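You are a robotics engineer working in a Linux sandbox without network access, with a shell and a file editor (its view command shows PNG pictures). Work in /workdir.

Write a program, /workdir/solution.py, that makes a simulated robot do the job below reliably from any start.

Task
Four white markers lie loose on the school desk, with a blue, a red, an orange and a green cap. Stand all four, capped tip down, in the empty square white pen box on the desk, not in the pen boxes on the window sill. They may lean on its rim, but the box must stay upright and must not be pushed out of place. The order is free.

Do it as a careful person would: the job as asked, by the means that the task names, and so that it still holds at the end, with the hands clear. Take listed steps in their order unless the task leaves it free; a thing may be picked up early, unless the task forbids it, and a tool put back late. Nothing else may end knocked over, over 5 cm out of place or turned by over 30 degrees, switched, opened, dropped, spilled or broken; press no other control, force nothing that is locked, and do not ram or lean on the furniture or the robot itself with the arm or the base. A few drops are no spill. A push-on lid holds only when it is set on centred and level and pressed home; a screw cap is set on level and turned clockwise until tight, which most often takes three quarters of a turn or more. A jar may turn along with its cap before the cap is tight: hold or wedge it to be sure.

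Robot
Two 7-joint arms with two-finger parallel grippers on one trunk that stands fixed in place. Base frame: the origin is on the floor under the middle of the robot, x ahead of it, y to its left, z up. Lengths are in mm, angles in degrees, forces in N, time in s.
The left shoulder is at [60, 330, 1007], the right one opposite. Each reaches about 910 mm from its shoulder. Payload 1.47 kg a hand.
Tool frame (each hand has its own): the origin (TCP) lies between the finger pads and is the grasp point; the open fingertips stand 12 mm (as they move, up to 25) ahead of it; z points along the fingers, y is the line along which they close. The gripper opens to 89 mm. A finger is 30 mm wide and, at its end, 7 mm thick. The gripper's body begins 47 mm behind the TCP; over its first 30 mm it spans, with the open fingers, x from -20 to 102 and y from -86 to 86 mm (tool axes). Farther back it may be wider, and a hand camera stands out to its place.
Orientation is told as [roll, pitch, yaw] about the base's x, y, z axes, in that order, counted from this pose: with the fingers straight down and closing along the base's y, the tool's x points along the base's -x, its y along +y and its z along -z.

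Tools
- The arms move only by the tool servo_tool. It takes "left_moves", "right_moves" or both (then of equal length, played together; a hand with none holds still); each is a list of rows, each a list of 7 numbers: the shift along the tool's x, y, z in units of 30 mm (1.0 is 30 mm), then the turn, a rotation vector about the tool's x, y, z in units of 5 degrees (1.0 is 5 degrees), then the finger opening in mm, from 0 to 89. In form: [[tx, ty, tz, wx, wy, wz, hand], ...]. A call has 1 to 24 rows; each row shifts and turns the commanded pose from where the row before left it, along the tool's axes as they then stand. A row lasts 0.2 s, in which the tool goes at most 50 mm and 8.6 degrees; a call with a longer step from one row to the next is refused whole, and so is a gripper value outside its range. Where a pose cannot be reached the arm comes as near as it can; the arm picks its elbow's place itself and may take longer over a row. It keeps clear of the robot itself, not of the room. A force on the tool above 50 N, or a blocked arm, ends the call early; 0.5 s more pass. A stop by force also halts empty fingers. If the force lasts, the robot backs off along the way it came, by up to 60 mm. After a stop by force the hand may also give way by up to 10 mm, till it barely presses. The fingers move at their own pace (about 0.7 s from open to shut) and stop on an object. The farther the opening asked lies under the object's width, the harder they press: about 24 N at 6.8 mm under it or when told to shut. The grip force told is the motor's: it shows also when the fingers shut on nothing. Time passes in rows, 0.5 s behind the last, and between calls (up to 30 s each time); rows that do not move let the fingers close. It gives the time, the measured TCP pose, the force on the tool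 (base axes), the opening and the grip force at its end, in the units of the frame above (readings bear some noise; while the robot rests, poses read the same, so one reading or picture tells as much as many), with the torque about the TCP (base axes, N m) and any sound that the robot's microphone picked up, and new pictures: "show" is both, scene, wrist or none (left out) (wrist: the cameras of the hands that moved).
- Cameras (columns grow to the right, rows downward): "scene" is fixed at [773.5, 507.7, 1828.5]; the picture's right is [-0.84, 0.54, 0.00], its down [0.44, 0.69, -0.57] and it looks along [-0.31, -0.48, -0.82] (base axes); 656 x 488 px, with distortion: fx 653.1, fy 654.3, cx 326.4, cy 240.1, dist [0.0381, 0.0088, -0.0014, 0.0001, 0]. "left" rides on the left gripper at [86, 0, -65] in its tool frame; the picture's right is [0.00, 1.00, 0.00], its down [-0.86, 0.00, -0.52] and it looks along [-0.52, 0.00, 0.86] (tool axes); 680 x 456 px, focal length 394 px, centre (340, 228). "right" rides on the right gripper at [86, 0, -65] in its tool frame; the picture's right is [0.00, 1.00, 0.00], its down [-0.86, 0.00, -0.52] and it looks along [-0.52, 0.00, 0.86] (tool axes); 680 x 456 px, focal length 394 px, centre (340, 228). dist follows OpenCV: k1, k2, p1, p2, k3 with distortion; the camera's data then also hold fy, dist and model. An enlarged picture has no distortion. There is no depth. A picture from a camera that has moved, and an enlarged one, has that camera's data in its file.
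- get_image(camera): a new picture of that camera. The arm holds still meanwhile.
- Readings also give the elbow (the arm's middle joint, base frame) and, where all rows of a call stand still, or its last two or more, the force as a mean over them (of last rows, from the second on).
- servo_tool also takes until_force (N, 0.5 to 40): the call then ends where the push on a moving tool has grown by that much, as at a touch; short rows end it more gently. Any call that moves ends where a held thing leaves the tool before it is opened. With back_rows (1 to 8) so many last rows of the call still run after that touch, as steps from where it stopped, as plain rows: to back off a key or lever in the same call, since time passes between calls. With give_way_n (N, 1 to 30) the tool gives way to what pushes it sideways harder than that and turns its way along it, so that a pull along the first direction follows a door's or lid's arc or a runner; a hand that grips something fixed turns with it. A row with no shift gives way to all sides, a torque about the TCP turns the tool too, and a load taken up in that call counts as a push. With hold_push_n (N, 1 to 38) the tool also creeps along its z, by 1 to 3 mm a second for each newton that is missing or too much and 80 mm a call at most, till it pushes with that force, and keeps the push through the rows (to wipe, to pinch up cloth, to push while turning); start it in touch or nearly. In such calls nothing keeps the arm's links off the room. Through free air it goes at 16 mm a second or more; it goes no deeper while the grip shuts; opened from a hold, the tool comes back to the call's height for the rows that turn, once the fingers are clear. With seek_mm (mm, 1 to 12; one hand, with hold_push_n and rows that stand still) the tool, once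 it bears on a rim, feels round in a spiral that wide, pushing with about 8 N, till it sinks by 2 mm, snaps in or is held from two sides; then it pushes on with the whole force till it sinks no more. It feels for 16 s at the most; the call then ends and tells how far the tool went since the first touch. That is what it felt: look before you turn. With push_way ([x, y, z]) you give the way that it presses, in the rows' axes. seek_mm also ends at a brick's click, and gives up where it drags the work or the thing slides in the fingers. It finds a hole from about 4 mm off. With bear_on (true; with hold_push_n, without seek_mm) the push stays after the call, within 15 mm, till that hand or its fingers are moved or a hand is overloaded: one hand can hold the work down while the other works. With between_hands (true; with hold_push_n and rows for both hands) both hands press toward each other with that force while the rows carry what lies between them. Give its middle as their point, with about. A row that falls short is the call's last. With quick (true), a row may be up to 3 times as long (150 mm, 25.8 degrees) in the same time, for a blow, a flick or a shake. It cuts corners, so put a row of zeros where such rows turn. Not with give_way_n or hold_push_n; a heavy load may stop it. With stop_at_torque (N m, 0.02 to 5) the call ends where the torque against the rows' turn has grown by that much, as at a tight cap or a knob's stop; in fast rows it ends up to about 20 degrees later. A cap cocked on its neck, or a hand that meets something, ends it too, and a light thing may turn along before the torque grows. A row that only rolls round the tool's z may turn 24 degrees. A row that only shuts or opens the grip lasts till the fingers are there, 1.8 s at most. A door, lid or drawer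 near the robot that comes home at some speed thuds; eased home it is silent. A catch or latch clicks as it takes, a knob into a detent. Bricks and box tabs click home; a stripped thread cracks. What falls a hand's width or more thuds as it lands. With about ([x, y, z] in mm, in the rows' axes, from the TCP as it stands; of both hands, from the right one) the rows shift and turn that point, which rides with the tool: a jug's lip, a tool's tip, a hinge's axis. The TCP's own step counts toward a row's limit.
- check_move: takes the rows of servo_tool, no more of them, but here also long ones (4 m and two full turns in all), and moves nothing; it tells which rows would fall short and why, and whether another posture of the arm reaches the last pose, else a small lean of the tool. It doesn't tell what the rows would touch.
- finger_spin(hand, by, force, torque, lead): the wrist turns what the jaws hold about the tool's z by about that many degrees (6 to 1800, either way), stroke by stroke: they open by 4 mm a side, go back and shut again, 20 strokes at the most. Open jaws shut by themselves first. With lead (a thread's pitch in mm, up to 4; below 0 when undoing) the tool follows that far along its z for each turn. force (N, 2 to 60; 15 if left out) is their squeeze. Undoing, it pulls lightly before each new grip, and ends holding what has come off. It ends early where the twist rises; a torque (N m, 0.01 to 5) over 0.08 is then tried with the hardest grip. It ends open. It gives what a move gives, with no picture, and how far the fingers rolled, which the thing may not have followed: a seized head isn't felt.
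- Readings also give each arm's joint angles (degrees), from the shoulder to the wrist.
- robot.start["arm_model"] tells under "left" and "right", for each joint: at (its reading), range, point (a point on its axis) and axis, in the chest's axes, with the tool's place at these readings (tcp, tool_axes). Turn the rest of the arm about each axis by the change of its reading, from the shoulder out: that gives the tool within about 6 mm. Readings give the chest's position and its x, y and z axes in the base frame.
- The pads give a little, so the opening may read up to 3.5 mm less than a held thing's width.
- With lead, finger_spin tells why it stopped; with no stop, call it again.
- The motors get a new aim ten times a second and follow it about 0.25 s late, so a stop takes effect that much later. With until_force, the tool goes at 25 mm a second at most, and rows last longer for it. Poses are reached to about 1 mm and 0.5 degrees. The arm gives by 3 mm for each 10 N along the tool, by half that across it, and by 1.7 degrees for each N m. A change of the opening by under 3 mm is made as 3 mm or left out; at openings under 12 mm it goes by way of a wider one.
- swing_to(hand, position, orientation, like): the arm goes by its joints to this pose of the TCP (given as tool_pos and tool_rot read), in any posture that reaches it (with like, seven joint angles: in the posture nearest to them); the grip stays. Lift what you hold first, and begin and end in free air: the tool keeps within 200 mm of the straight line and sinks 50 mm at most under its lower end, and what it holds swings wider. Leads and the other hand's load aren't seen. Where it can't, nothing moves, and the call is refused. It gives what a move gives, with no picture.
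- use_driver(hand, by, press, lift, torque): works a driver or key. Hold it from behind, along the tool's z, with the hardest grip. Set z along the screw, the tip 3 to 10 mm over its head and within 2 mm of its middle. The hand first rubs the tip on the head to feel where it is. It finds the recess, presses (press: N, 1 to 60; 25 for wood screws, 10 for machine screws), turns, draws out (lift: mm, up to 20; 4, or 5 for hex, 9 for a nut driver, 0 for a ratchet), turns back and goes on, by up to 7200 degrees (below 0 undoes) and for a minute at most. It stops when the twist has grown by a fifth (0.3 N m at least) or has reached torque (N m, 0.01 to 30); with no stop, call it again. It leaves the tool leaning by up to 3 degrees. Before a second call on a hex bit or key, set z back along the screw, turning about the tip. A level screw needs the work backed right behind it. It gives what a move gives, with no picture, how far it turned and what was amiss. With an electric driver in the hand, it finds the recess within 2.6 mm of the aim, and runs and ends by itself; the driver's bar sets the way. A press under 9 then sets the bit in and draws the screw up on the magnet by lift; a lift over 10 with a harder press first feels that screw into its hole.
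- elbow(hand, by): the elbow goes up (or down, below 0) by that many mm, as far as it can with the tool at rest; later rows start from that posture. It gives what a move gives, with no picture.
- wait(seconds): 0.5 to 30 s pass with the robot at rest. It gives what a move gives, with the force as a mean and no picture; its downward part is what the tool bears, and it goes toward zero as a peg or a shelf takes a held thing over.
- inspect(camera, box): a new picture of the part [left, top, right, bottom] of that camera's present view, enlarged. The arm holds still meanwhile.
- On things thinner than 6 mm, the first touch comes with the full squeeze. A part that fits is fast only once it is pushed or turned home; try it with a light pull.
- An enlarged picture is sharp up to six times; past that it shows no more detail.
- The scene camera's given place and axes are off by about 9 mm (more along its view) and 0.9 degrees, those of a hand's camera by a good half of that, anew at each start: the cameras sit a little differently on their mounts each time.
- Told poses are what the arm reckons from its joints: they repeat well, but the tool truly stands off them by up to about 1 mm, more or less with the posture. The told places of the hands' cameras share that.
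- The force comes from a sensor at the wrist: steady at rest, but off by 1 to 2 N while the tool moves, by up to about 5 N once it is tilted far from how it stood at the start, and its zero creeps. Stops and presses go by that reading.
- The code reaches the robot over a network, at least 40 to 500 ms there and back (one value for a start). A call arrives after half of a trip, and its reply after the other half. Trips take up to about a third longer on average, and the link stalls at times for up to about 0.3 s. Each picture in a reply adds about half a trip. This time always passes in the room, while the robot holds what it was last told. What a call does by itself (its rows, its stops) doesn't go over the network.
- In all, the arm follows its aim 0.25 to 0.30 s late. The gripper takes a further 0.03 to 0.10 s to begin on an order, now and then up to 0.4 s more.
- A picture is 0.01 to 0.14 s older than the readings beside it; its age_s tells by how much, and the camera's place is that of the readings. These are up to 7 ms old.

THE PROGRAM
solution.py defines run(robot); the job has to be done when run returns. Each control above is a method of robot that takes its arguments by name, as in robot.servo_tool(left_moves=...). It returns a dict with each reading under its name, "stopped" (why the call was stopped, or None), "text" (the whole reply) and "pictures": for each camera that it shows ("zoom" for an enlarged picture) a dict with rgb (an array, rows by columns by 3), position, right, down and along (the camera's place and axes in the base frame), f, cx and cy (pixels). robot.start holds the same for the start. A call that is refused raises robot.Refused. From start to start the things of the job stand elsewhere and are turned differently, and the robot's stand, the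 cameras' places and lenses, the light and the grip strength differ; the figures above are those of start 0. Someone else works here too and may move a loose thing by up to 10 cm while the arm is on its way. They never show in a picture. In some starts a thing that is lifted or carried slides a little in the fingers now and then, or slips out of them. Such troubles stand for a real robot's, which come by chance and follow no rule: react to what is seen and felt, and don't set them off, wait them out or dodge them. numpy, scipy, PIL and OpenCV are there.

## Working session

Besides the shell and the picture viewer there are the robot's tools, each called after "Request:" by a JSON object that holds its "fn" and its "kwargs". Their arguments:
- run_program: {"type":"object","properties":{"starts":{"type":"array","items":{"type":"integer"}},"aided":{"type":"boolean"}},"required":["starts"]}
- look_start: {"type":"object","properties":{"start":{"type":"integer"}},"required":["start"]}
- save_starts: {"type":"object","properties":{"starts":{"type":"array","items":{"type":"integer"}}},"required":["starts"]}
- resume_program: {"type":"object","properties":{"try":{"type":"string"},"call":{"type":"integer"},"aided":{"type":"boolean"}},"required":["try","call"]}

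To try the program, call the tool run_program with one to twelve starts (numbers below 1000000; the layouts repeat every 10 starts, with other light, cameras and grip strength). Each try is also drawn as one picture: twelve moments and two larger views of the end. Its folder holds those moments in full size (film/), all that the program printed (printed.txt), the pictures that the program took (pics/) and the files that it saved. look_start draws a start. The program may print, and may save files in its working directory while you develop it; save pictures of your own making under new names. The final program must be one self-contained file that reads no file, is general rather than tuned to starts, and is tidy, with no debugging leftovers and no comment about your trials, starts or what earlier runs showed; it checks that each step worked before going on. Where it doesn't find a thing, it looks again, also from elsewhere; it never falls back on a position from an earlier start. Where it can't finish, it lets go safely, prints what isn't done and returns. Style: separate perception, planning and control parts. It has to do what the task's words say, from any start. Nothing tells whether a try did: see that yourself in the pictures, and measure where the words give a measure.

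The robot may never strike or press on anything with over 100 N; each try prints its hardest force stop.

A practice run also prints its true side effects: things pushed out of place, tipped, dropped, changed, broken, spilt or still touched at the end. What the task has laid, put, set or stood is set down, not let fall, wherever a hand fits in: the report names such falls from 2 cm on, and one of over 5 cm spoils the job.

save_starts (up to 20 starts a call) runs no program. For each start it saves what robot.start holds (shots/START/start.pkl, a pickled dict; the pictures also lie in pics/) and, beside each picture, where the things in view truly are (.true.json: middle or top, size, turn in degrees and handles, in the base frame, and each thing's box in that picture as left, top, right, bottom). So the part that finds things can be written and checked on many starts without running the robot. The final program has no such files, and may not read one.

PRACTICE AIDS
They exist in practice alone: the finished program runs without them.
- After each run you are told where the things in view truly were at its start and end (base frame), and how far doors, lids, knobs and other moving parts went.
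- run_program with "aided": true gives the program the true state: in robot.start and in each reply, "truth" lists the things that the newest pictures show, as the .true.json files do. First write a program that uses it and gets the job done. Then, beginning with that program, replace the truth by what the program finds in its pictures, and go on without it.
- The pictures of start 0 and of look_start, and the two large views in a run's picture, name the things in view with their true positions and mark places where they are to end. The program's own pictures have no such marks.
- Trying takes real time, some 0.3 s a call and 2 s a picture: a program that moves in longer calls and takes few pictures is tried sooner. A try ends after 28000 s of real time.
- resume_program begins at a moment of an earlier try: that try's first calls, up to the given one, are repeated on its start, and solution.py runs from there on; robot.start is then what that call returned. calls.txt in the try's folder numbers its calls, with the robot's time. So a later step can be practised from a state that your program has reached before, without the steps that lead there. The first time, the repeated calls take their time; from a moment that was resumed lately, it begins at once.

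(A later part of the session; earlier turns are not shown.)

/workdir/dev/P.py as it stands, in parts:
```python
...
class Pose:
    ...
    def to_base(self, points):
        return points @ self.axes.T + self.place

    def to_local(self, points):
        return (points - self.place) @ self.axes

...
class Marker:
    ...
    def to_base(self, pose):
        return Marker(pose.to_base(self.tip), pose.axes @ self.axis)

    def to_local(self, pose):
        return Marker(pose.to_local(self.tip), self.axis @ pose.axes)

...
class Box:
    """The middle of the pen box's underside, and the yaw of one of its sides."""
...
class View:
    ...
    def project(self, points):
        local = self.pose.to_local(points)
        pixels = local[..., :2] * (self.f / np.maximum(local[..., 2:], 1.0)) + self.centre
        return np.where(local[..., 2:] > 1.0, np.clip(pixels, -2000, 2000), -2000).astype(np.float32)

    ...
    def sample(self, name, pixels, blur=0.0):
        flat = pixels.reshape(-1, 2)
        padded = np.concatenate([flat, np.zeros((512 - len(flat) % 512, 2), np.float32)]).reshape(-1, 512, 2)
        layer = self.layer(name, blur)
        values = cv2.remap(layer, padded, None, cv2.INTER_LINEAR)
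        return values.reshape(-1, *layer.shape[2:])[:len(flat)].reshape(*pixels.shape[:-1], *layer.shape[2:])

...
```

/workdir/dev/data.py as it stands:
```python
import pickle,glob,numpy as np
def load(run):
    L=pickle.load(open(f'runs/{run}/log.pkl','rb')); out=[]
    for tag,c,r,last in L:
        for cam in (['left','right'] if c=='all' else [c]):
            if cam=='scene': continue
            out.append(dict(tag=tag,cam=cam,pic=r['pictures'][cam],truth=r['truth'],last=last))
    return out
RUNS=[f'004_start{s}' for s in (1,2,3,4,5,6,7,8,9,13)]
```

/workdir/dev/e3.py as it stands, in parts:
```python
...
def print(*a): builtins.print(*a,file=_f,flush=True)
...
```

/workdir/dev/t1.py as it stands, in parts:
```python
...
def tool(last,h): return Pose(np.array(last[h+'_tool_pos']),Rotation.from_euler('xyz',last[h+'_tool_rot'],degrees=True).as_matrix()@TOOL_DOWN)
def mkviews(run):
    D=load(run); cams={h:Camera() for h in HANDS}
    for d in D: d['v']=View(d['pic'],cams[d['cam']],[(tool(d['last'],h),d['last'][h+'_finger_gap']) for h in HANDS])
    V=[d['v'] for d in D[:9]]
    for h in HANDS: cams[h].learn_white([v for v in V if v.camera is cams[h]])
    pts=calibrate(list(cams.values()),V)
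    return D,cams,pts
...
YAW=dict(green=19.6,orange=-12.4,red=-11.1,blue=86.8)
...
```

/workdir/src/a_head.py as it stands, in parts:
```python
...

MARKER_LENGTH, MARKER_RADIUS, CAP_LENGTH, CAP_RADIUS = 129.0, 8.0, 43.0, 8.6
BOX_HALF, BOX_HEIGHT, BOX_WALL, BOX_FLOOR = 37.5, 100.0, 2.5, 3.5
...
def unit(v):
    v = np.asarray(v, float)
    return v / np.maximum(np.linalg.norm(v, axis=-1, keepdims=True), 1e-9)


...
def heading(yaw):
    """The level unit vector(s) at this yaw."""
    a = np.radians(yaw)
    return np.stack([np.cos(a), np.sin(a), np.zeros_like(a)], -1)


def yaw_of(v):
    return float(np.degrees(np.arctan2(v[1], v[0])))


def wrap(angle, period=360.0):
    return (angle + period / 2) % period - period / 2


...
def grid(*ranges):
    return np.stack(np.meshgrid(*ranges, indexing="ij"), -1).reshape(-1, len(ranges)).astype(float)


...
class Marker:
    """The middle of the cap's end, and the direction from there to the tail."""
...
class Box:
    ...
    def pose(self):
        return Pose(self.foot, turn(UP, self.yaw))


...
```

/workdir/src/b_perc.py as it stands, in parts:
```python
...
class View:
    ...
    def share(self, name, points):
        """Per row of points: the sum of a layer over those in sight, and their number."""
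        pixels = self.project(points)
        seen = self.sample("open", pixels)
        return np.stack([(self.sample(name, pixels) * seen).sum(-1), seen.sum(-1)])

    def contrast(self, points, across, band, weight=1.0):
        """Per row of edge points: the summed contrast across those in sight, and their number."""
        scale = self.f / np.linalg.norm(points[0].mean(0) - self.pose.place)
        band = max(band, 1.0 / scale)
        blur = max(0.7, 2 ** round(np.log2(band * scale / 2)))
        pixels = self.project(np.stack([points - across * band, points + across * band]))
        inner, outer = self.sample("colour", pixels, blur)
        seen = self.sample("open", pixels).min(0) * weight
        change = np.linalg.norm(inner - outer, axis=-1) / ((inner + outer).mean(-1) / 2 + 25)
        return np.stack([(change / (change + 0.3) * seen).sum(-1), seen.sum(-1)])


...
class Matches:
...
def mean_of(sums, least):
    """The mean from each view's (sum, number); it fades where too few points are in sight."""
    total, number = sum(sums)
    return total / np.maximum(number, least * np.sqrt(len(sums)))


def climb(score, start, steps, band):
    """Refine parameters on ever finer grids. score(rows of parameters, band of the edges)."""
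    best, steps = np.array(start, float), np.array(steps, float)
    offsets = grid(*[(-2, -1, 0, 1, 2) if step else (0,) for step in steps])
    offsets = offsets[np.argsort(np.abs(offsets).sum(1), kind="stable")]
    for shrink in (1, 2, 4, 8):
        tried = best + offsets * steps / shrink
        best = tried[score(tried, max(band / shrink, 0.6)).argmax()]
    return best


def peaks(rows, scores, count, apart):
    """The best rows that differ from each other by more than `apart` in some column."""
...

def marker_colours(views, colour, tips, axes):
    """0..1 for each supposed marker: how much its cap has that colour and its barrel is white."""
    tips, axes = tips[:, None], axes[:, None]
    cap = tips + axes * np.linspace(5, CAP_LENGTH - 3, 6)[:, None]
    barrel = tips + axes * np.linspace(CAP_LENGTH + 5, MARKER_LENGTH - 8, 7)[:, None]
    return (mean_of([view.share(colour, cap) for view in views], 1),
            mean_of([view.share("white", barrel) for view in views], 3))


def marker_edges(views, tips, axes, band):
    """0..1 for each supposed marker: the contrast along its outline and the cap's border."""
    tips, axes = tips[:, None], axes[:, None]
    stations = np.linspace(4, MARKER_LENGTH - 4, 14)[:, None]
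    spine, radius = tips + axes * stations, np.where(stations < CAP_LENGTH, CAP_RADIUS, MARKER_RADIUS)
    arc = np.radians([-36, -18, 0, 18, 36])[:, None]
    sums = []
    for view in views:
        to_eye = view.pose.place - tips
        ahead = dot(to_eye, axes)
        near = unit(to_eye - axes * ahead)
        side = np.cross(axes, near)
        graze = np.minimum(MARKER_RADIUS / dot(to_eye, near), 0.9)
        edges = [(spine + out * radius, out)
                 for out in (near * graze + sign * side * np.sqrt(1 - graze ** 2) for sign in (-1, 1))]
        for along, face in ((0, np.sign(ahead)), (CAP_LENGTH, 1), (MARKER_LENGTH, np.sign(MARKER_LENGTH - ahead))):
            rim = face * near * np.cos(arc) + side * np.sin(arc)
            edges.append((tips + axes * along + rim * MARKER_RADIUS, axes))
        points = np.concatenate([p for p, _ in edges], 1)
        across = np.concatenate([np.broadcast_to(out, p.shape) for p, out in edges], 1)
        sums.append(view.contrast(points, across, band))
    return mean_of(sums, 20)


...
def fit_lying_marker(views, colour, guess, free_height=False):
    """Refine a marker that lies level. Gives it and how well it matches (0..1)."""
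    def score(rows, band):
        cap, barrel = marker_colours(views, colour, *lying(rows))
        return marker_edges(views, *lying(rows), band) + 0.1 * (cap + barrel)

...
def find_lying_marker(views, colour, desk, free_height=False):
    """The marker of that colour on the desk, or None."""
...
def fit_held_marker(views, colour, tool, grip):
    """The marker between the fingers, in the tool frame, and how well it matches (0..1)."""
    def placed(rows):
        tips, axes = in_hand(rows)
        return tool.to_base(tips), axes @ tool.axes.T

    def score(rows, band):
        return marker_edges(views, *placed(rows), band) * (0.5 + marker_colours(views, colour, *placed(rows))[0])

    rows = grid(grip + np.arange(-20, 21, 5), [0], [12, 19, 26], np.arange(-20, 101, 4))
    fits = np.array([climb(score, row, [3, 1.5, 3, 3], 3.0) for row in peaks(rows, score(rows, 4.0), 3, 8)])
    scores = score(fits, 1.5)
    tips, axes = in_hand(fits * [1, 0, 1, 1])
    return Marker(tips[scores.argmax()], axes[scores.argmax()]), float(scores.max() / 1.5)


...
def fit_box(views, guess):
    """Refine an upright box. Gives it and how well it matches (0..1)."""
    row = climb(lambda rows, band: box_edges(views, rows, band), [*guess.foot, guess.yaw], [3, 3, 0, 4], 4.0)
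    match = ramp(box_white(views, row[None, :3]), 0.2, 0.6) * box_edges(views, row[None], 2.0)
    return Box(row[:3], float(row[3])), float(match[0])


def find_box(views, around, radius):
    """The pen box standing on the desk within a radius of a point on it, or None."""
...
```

```bash
cd /workdir; cat > dev/t4.py <<'E'
import sys; sys.path.insert(0,'dev')
from t1 import *
import P
ims=[];res=[]
for run in RUNS:
    D,cams,pts=mkviews(run); k=-1
    for i,d in enumerate(D):
        if d['tag']=='hover': k+=1; h=d['cam']; col=['red','orange','green','blue'][k]
        if d['tag'] in('grasped',) and d['last'][h+'_finger_gap']>10:
            T=tool(d['last'],h); v=d['v']
            cs=[T.to_local(np.array(t['centre'])) for t in d['truth'] if t['name']=='marker']
            cs=[c for c in cs if abs(c[1])<6 and np.linalg.norm(c)<100]
            if abs(cs[0][0]-56)>3: continue
            zc=T.place[2]-728
            # cross profile at stations
            out=[]
            for x in (30,45,60,72,80):
                ys=np.arange(-13,13,.05); p=T.to_base(np.c_[0*ys+x,ys,0*ys+zc]); c=v.sample('colour',v.project(p),0.8)
                g=np.linalg.norm(np.gradient(c,axis=0),axis=1)
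                a=ys[(g*(np.abs(ys+8)<4)).argmax()]; b=ys[(g*(np.abs(ys-8)<4)).argmax()]; out.append((b-a)/2)
            xs=np.arange(65,83,.05); c=v.sample('colour',v.project(T.to_base(np.c_[xs,0*xs,0*xs+zc-8])),.8)
            xb=xs[np.linalg.norm(np.gradient(c,axis=0),axis=1).argmax()]
            res.append(out+[cs[0][0]+64.5-xb,(a+b)/2])
print(np.median(res,0).round(2),np.std(res,0).round(2))
for run,i in [('004_start1',30),('004_start1',32),('004_start3',21),('004_start3',23),('004_start5',21),('004_start5',23)]:
    d=load(run)[i]; print(d['tag']); ims.append(cv2.resize(d['pic']['rgb'][:,:,::-1],(600,402)))
cv2.imwrite('dev/m.png',np.vstack([np.hstack(ims[0::2]),np.hstack(ims[1::2])]))
E
python3 dev/t4.py
```

```text
[ 7.65  7.63  7.64  7.63  8.13 43.22 -0.06] [0.11 0.13 0.11 0.13 1.47 2.06 2.78]
lifted
above
lifted
above
lifted
above
```

View /workdir/dev/m.png

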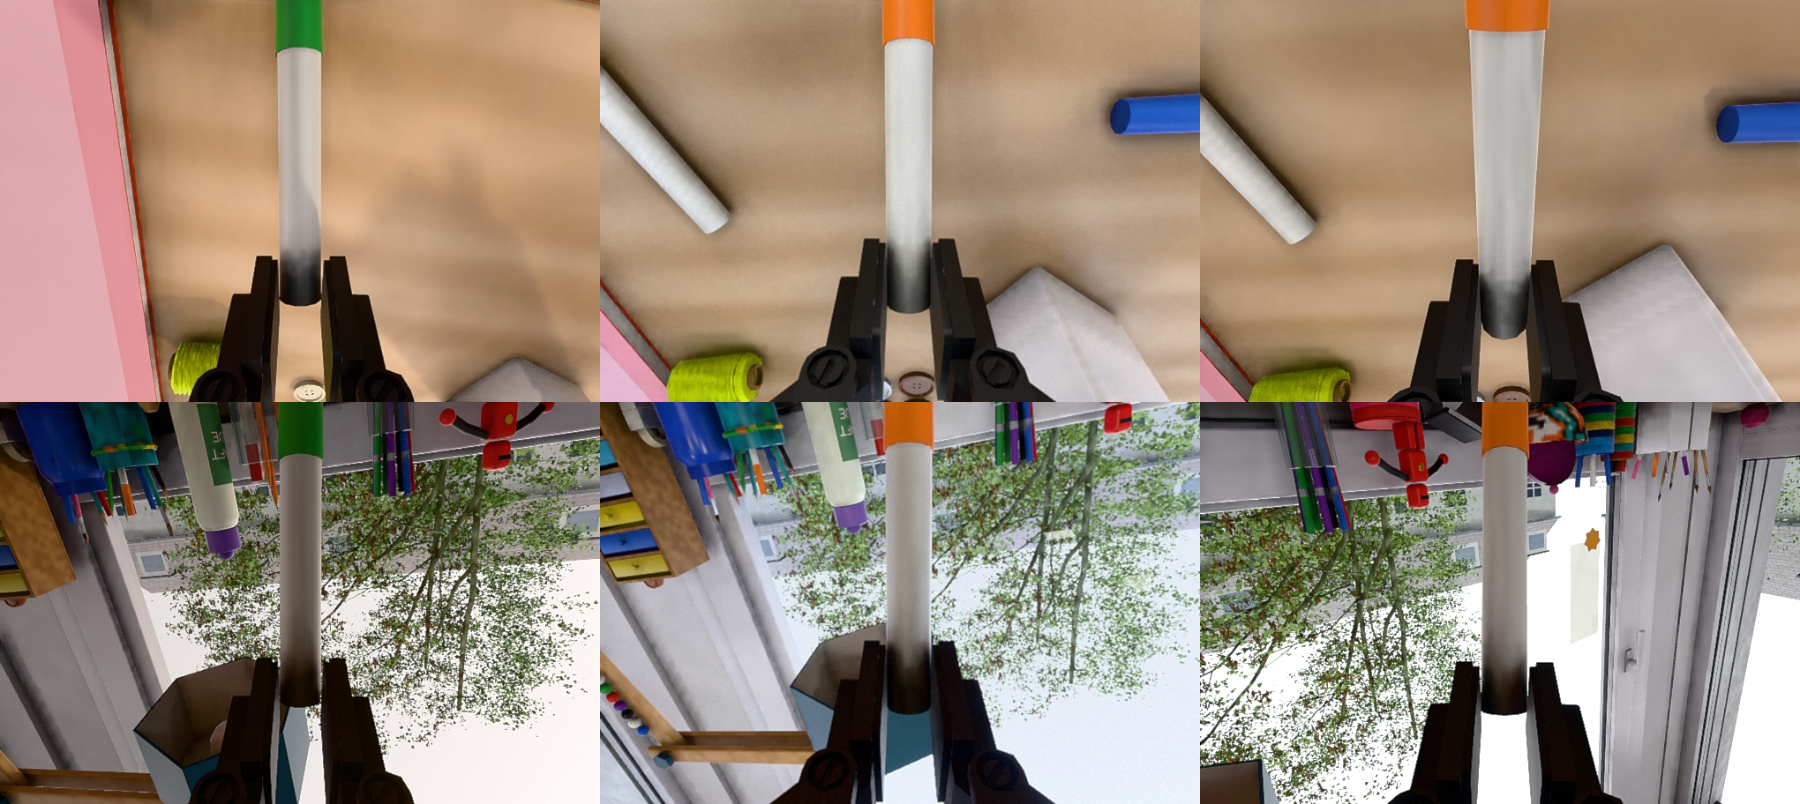

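```bash
cd /workdir; python3 - <<'E'
s=open('src/a_head.py').read()
s=s.replace("MARKER_LENGTH, MARKER_RADIUS, CAP_LENGTH, CAP_RADIUS = 129.0, 8.0, 43.0, 8.6","MARKER_LENGTH, MARKER_RADIUS, CAP_LENGTH, BARREL_RADIUS = 129.0, 8.1, 43.0, 7.6")
open('src/a_head.py','w').write(s)
s=open('src/b_perc.py').read()
s=s.replace("CAP_RADIUS, MARKER_RADIUS)","MARKER_RADIUS, BARREL_RADIUS)")
s=s.replace('''    for shrink in (1, 2, 4, 8):
        tried = best + offsets * steps / shrink
        best = tried[score(tried, max(band / shrink, 0.6)).argmax()]''','''    for shrink in (1, 2, 4, 8, 12):
        tried = best + offsets * steps / shrink
        best = tried[score(tried, band / shrink).argmax()]''')
s=s.replace("band = max(band, 1.0 / scale)","band = max(band, 1.2 / scale)")
a=s.index("def marker_colours"); b=s.index("def marker_edges")
s=s[:a]+'''def marker_colours(views, colour, tips, axes):
    """0..1 for each supposed marker: how much its cap has that colour and its barrel is white."""
    tips, axes = tips[:, None], axes[:, None]
    cap = tips + axes * np.linspace(4, CAP_LENGTH - 3, 8)[:, None]
    barrel = tips + axes * np.linspace(CAP_LENGTH + 4, MARKER_LENGTH - 8, 8)[:, None]
    caps, barrels = [], []
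    for view in views:
        zigzag = unit(np.cross(axes, view.pose.place - tips)) * np.tile([-4.0, 4.0], 4)[:, None]
        caps.append(view.share(colour, cap + zigzag))
        barrels.append(view.share("white", barrel + zigzag))
    return mean_of(caps, 1), mean_of(barrels, 3)


'''+s[b:]
s=s.replace('''    rows = grid(grip + np.arange(-20, 21, 5), [0], [12, 19, 26], np.arange(-20, 101, 4))
    fits = np.array([climb(score, row, [3, 1.5, 3, 3], 3.0) for row in peaks(rows, score(rows, 4.0), 3, 8)])
    scores = score(fits, 1.5)''','''    rows = grid(grip + np.arange(-18, 19, 6), [-2, 0, 2], [13, 19], np.arange(-20, 101, 2))
    fits = np.array([climb(score, row, [2.5, 1, 2.5, 2], 2.0) for row in peaks(rows, score(rows, 2.0), 3, 8)])
    scores = score(fits, 1.0)''')
open('src/b_perc.py','w').write(s)
E
cat > dev/t3.py <<'E'
import sys; sys.path.insert(0,'dev')
from t1 import *
E={k:[] for k in('own','obs','both','lie')}
for run in RUNS:
    D,cams,pts=mkviews(run); k=-1
    for i,d in enumerate(D):
        if d['tag']=='hover': k+=1; h=d['cam']; col=['red','orange','green','blue'][k]
        if d['tag'] not in ('above','grasped'): continue
        T=tool(d['last'],h)
        if d['last'][h+'_finger_gap']<10: continue
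        cs=[T.to_local(np.array(t['centre'])) for t in d['truth'] if t['name']=='marker']
        cs=[c for c in cs if abs(c[1])<6 and np.linalg.norm(c)<100]
        c=cs[0]; ang=np.degrees(np.arctan2(c[2]-19.3,c[0]+2))
        if c[0]<40: continue
        if d['tag']=='grasped':
            g=Marker(np.array([123,1,T.place[2]-728]),np.array([-1.,0,0])).to_base(T)
            m,q=fit_lying_marker([d['v']],col,g); m=m.to_local(T); E['lie'].append([*(m.middle-c),wrap(yaw_of(m.axis)-180),q])
        elif d['cam']!=h:
            for n,V in (('own',[D[i-1]['v']]),('obs',[d['v']]),('both',[D[i-1]['v'],d['v']])):
                m,q=fit_held_marker(V,col,T,9); E[n].append([*(m.middle-c)[[0,2]],np.degrees(np.arctan2(-m.axis[2],-m.axis[0]))-ang,q])
for n,a in E.items(): print(n,len(a),np.percentile(a,[0,10,50,90,100],axis=0).T.round(2).tolist())
E
cat src/a_head.py src/b_perc.py > dev/P.py; python3 dev/t3.py; python3 dev/t1.py | grep -v levels
```

```text
own 28 [[-2.95, -2.71, -1.25, 1.83, 9.78], [-13.24, -6.28, 0.29, 2.44, 9.84], [-13.22, -7.13, -1.36, 1.43, 9.44], [0.46, 0.6, 0.67, 0.71, 0.73]]
obs 28 [[-2.58, -1.73, -0.65, 1.88, 3.95], [-6.18, -2.06, 0.01, 5.47, 8.34], [-5.34, -1.05, 0.11, 0.99, 3.52], [0.55, 0.61, 0.7, 0.74, 0.76]]
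both 28 [[-3.46, -2.15, -0.9, 1.39, 2.38], [-3.83, -1.33, 0.01, 2.06, 2.32], [-5.76, -2.62, -0.39, 1.39, 3.62], [0.51, 0.56, 0.64, 0.68, 0.7]]
lie 30 [[-3.85, -2.61, -0.31, 0.73, 1.59], [-2.96, -1.86, 0.16, 2.14, 3.5], [-0.22, -0.1, 0.1, 0.57, 1.3], [-1.46, -0.63, -0.21, 0.21, 0.42], [0.57, 0.65, 0.74, 0.75, 0.77]]
    r:[-1.5  1.6 -1.2] 0.1 m0.71 o:[-1.2  0.9 -0.9] 0.1 m0.70 g:[-0.5  1.2 -0.7] -0.0 m0.68 b:[-2.3  2.5 -1.2] 0.1 m0.68
   box (array([-2.1,  1.8]), 0.8, 0.58) t 0.7 3.8 1.8
    r:[ 0.5  2.2 -0.1] 0.0 m0.70 o:[0.6 1.7 0.2] 0.1 m0.70 g:[0.5 2.1 0. ] -0.3 m0.64 b:[-0.1  2.7  0.5] 0.1 m0.68
   box (array([0.9, 2.1]), 0.0, 0.59) t 1.1 4.1 1.7
    r:[-0.3  1.5  0.2] 0.2 m0.73 o:[-0.1  0.9  0.5] 0.1 m0.72 g:[-0.1  1.3  0.3] -0.0 m0.71 b:[-0.7  2.2  0.2] 0.1 m0.68
   box (array([-0.4,  1.4]), -0.3, 0.65) t 1.1 4.2 1.9
    r:[-2.   1.7  1.9] 0.0 m0.71 o:[-1.4  1.2  1.6] -0.2 m0.63 g:[-1.6  1.7  0.6] -0.3 m0.63 b:[-2.3  2.3  2.4] -0.1 m0.61
   box (array([-1.4,  0.6]), 0.0, 0.6) t 1.5 3.8 1.5
    r:[-1.   1.4 -0.4] 0.0 m0.73 o:[-0.9  0.7 -0.1] -0.1 m0.71 g:[-0.5  0.3 -1.3] -0.2 m0.71 b:[-1.5  2.2 -0.4] 0.0 m0.68
   box (array([-0.9,  1.2]), 0.2, 0.66) t 1.1 3.6 1.7
    r:[1.2 0.1 0. ] 0.0 m0.70 o:[ 1.5 -0.5  0.4] 0.1 m0.68 g:[ 1.6 -0.1 -0.1] -0.2 m0.66 b:[0.8 0.7 0.4] -0.1 m0.63
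   box (array([ 1.4, -0.1]), -0.3, 0.58) t 1.1 4.6 1.9
    r:[-0.9 -0.2  0.2] -0.2 m0.73 o:[-0.6 -0.8 -0.2] -0.2 m0.72 g:[-0.9 -0.7 -0.3] -0.0 m0.70 b:[-1.2  0.8  0.3] -0.1 m0.67
   box (array([-0.5, -1.2]), 0.0, 0.61) t 1.2 4.2 2.2
    r:[-0.3 -0.6 -0.9] 0.0 m0.72 o:[ 0.1 -1.2 -0.6] -0.2 m0.71 g:[-0.1 -0.6 -0.6] -0.2 m0.72 b:[-0.8  0.1 -1.6] -0.3 m0.68
   box (array([-0.8, -1.2]), 0.5, 0.69) t 1.5 4.3 1.7
    r:[ 1.1  1.7 -0.5] 0.2 m0.68 o:[ 1.5  1.3 -0.2] 0.1 m0.71 g:[1.3 2.2 0.6] -0.2 m0.64 b:[ 0.9  2.4 -1.2] -0.2 m0.61
   box (array([1. , 1.4]), -0.5, 0.59) t 0.8 5.0 1.4
    r:[-1.5  2.2 -1.5] -0.1 m0.72 o:[-1.4  1.3 -1.8] -0.2 m0.71 g:[-2.1  0.9 -2.7] -0.3 m0.69 b:[-1.7  1.3  0.5] -0.2 m0.69
   box (array([-1.2,  0.4]), -0.5, 0.69) t 0.8 3.5 1.4
```

```bash
cd /workdir; cat > dev/t5.py <<'E'
import sys; sys.path.insert(0,'dev')
from t1 import *
E=[];H=[]
rng=np.random.default_rng(0)
for run in RUNS:
    D,cams,pts=mkviews(run); k=-1
    for i,d in enumerate(D):
        if d['tag']=='hover':
            k+=1; h=d['cam']; col=['red','orange','green','blue'][k]
            T=tool(d['last'],h); t0=time.time()
            m=find_lying_marker([d['v']],col,720.); t=time.time()-t0
            c=min((np.array(t['centre']) for t in d['truth'] if t['name']=='marker'),key=lambda c:np.linalg.norm(c[:2]-T.place[:2]))
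            if m is None: print('hover miss',run,col)
            else: H.append([*(m.middle-c)[:2],wrap(yaw_of(m.axis)-YAW[col]),fit_lying_marker([d['v']],col,m)[1],t])
        if i<9 or d['tag'] not in ('obs','above','released') or d['cam']==h and d['tag']!='obs': continue
        b=[t for t in d['truth'] if t['name']=='white pen box']
        if not b or b[0]['tilt']>1: continue
        b=b[0]; B0=Box(np.array([*b['centre'][:2],720.]),b['yaw'])
        B,q=fit_box([d['v']],Box(B0.foot+[2,-2,0],B0.yaw+2)); t0=time.time()
        G=find_box([d['v']],B0.foot+[30,-20,0],120); t=time.time()-t0
        a=rng.uniform(0,360); W,qw=fit_box([d['v']],Box(B0.foot+heading(a)*30,B0.yaw))
        e=[*(B.foot-B0.foot)[:2],wrap(B.yaw-B0.yaw,90),q,-1 if G is None else np.linalg.norm(G.foot-B.foot),qw if np.linalg.norm(W.foot-B.foot)>8 else 0,t]
        E.append(e)
        if q<0.48 or e[4]>3 or e[4]<0 or np.abs(e[:3]).max()>5: print(run,i,d['tag'],np.round(e,2))
for a in (E,H): print(len(a),np.percentile(a,[0,10,50,90,100],axis=0).T.round(2).tolist())
E
python3 dev/t5.py
```

```text
Traceback (most recent call last):
  File "/workdir/dev/t5.py", line 15, in <module>
    if i<9 or d['tag'] not in ('obs','above','released') or d['cam']==h and d['tag']!='obs': continue
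                                                                      ^
NameError: name 'h' is not defined. Did you mean: 'H'?
```

```bash
cd /workdir; sed -i 's/^E=\[\];H=\[\]/E=[];H=[];h=None/' dev/t5.py; python3 dev/t5.py
```

```text
004_start5 33 above [2.   3.25 9.   0.58 3.3  0.24 0.1 ]
004_start6 9 obs [1.5  2.   0.17 0.46 0.   0.2  0.12]
004_start6 17 released [ 2.    1.75 -0.17  0.44  0.12  0.23  0.12]
128 [[-3.88, -2.12, -0.44, 2.0, 2.75], [-0.88, -0.62, 1.38, 2.62, 3.25], [-1.33, -0.83, -0.17, 0.67, 9.0], [0.44, 0.55, 0.61, 0.67, 0.71], [0.0, 0.0, 0.12, 0.28, 3.3], [0.2, 0.26, 0.33, 0.4, 0.48], [0.08, 0.08, 0.09, 0.11, 0.13]]
34 [[-3.32, -1.66, -0.47, 0.99, 2.71], [-2.52, -1.19, 0.51, 2.15, 3.13], [-0.59, -0.35, -0.09, 0.09, 0.28], [0.66, 0.68, 0.72, 0.74, 0.75], [0.03, 0.03, 0.04, 0.08, 0.08]]
```

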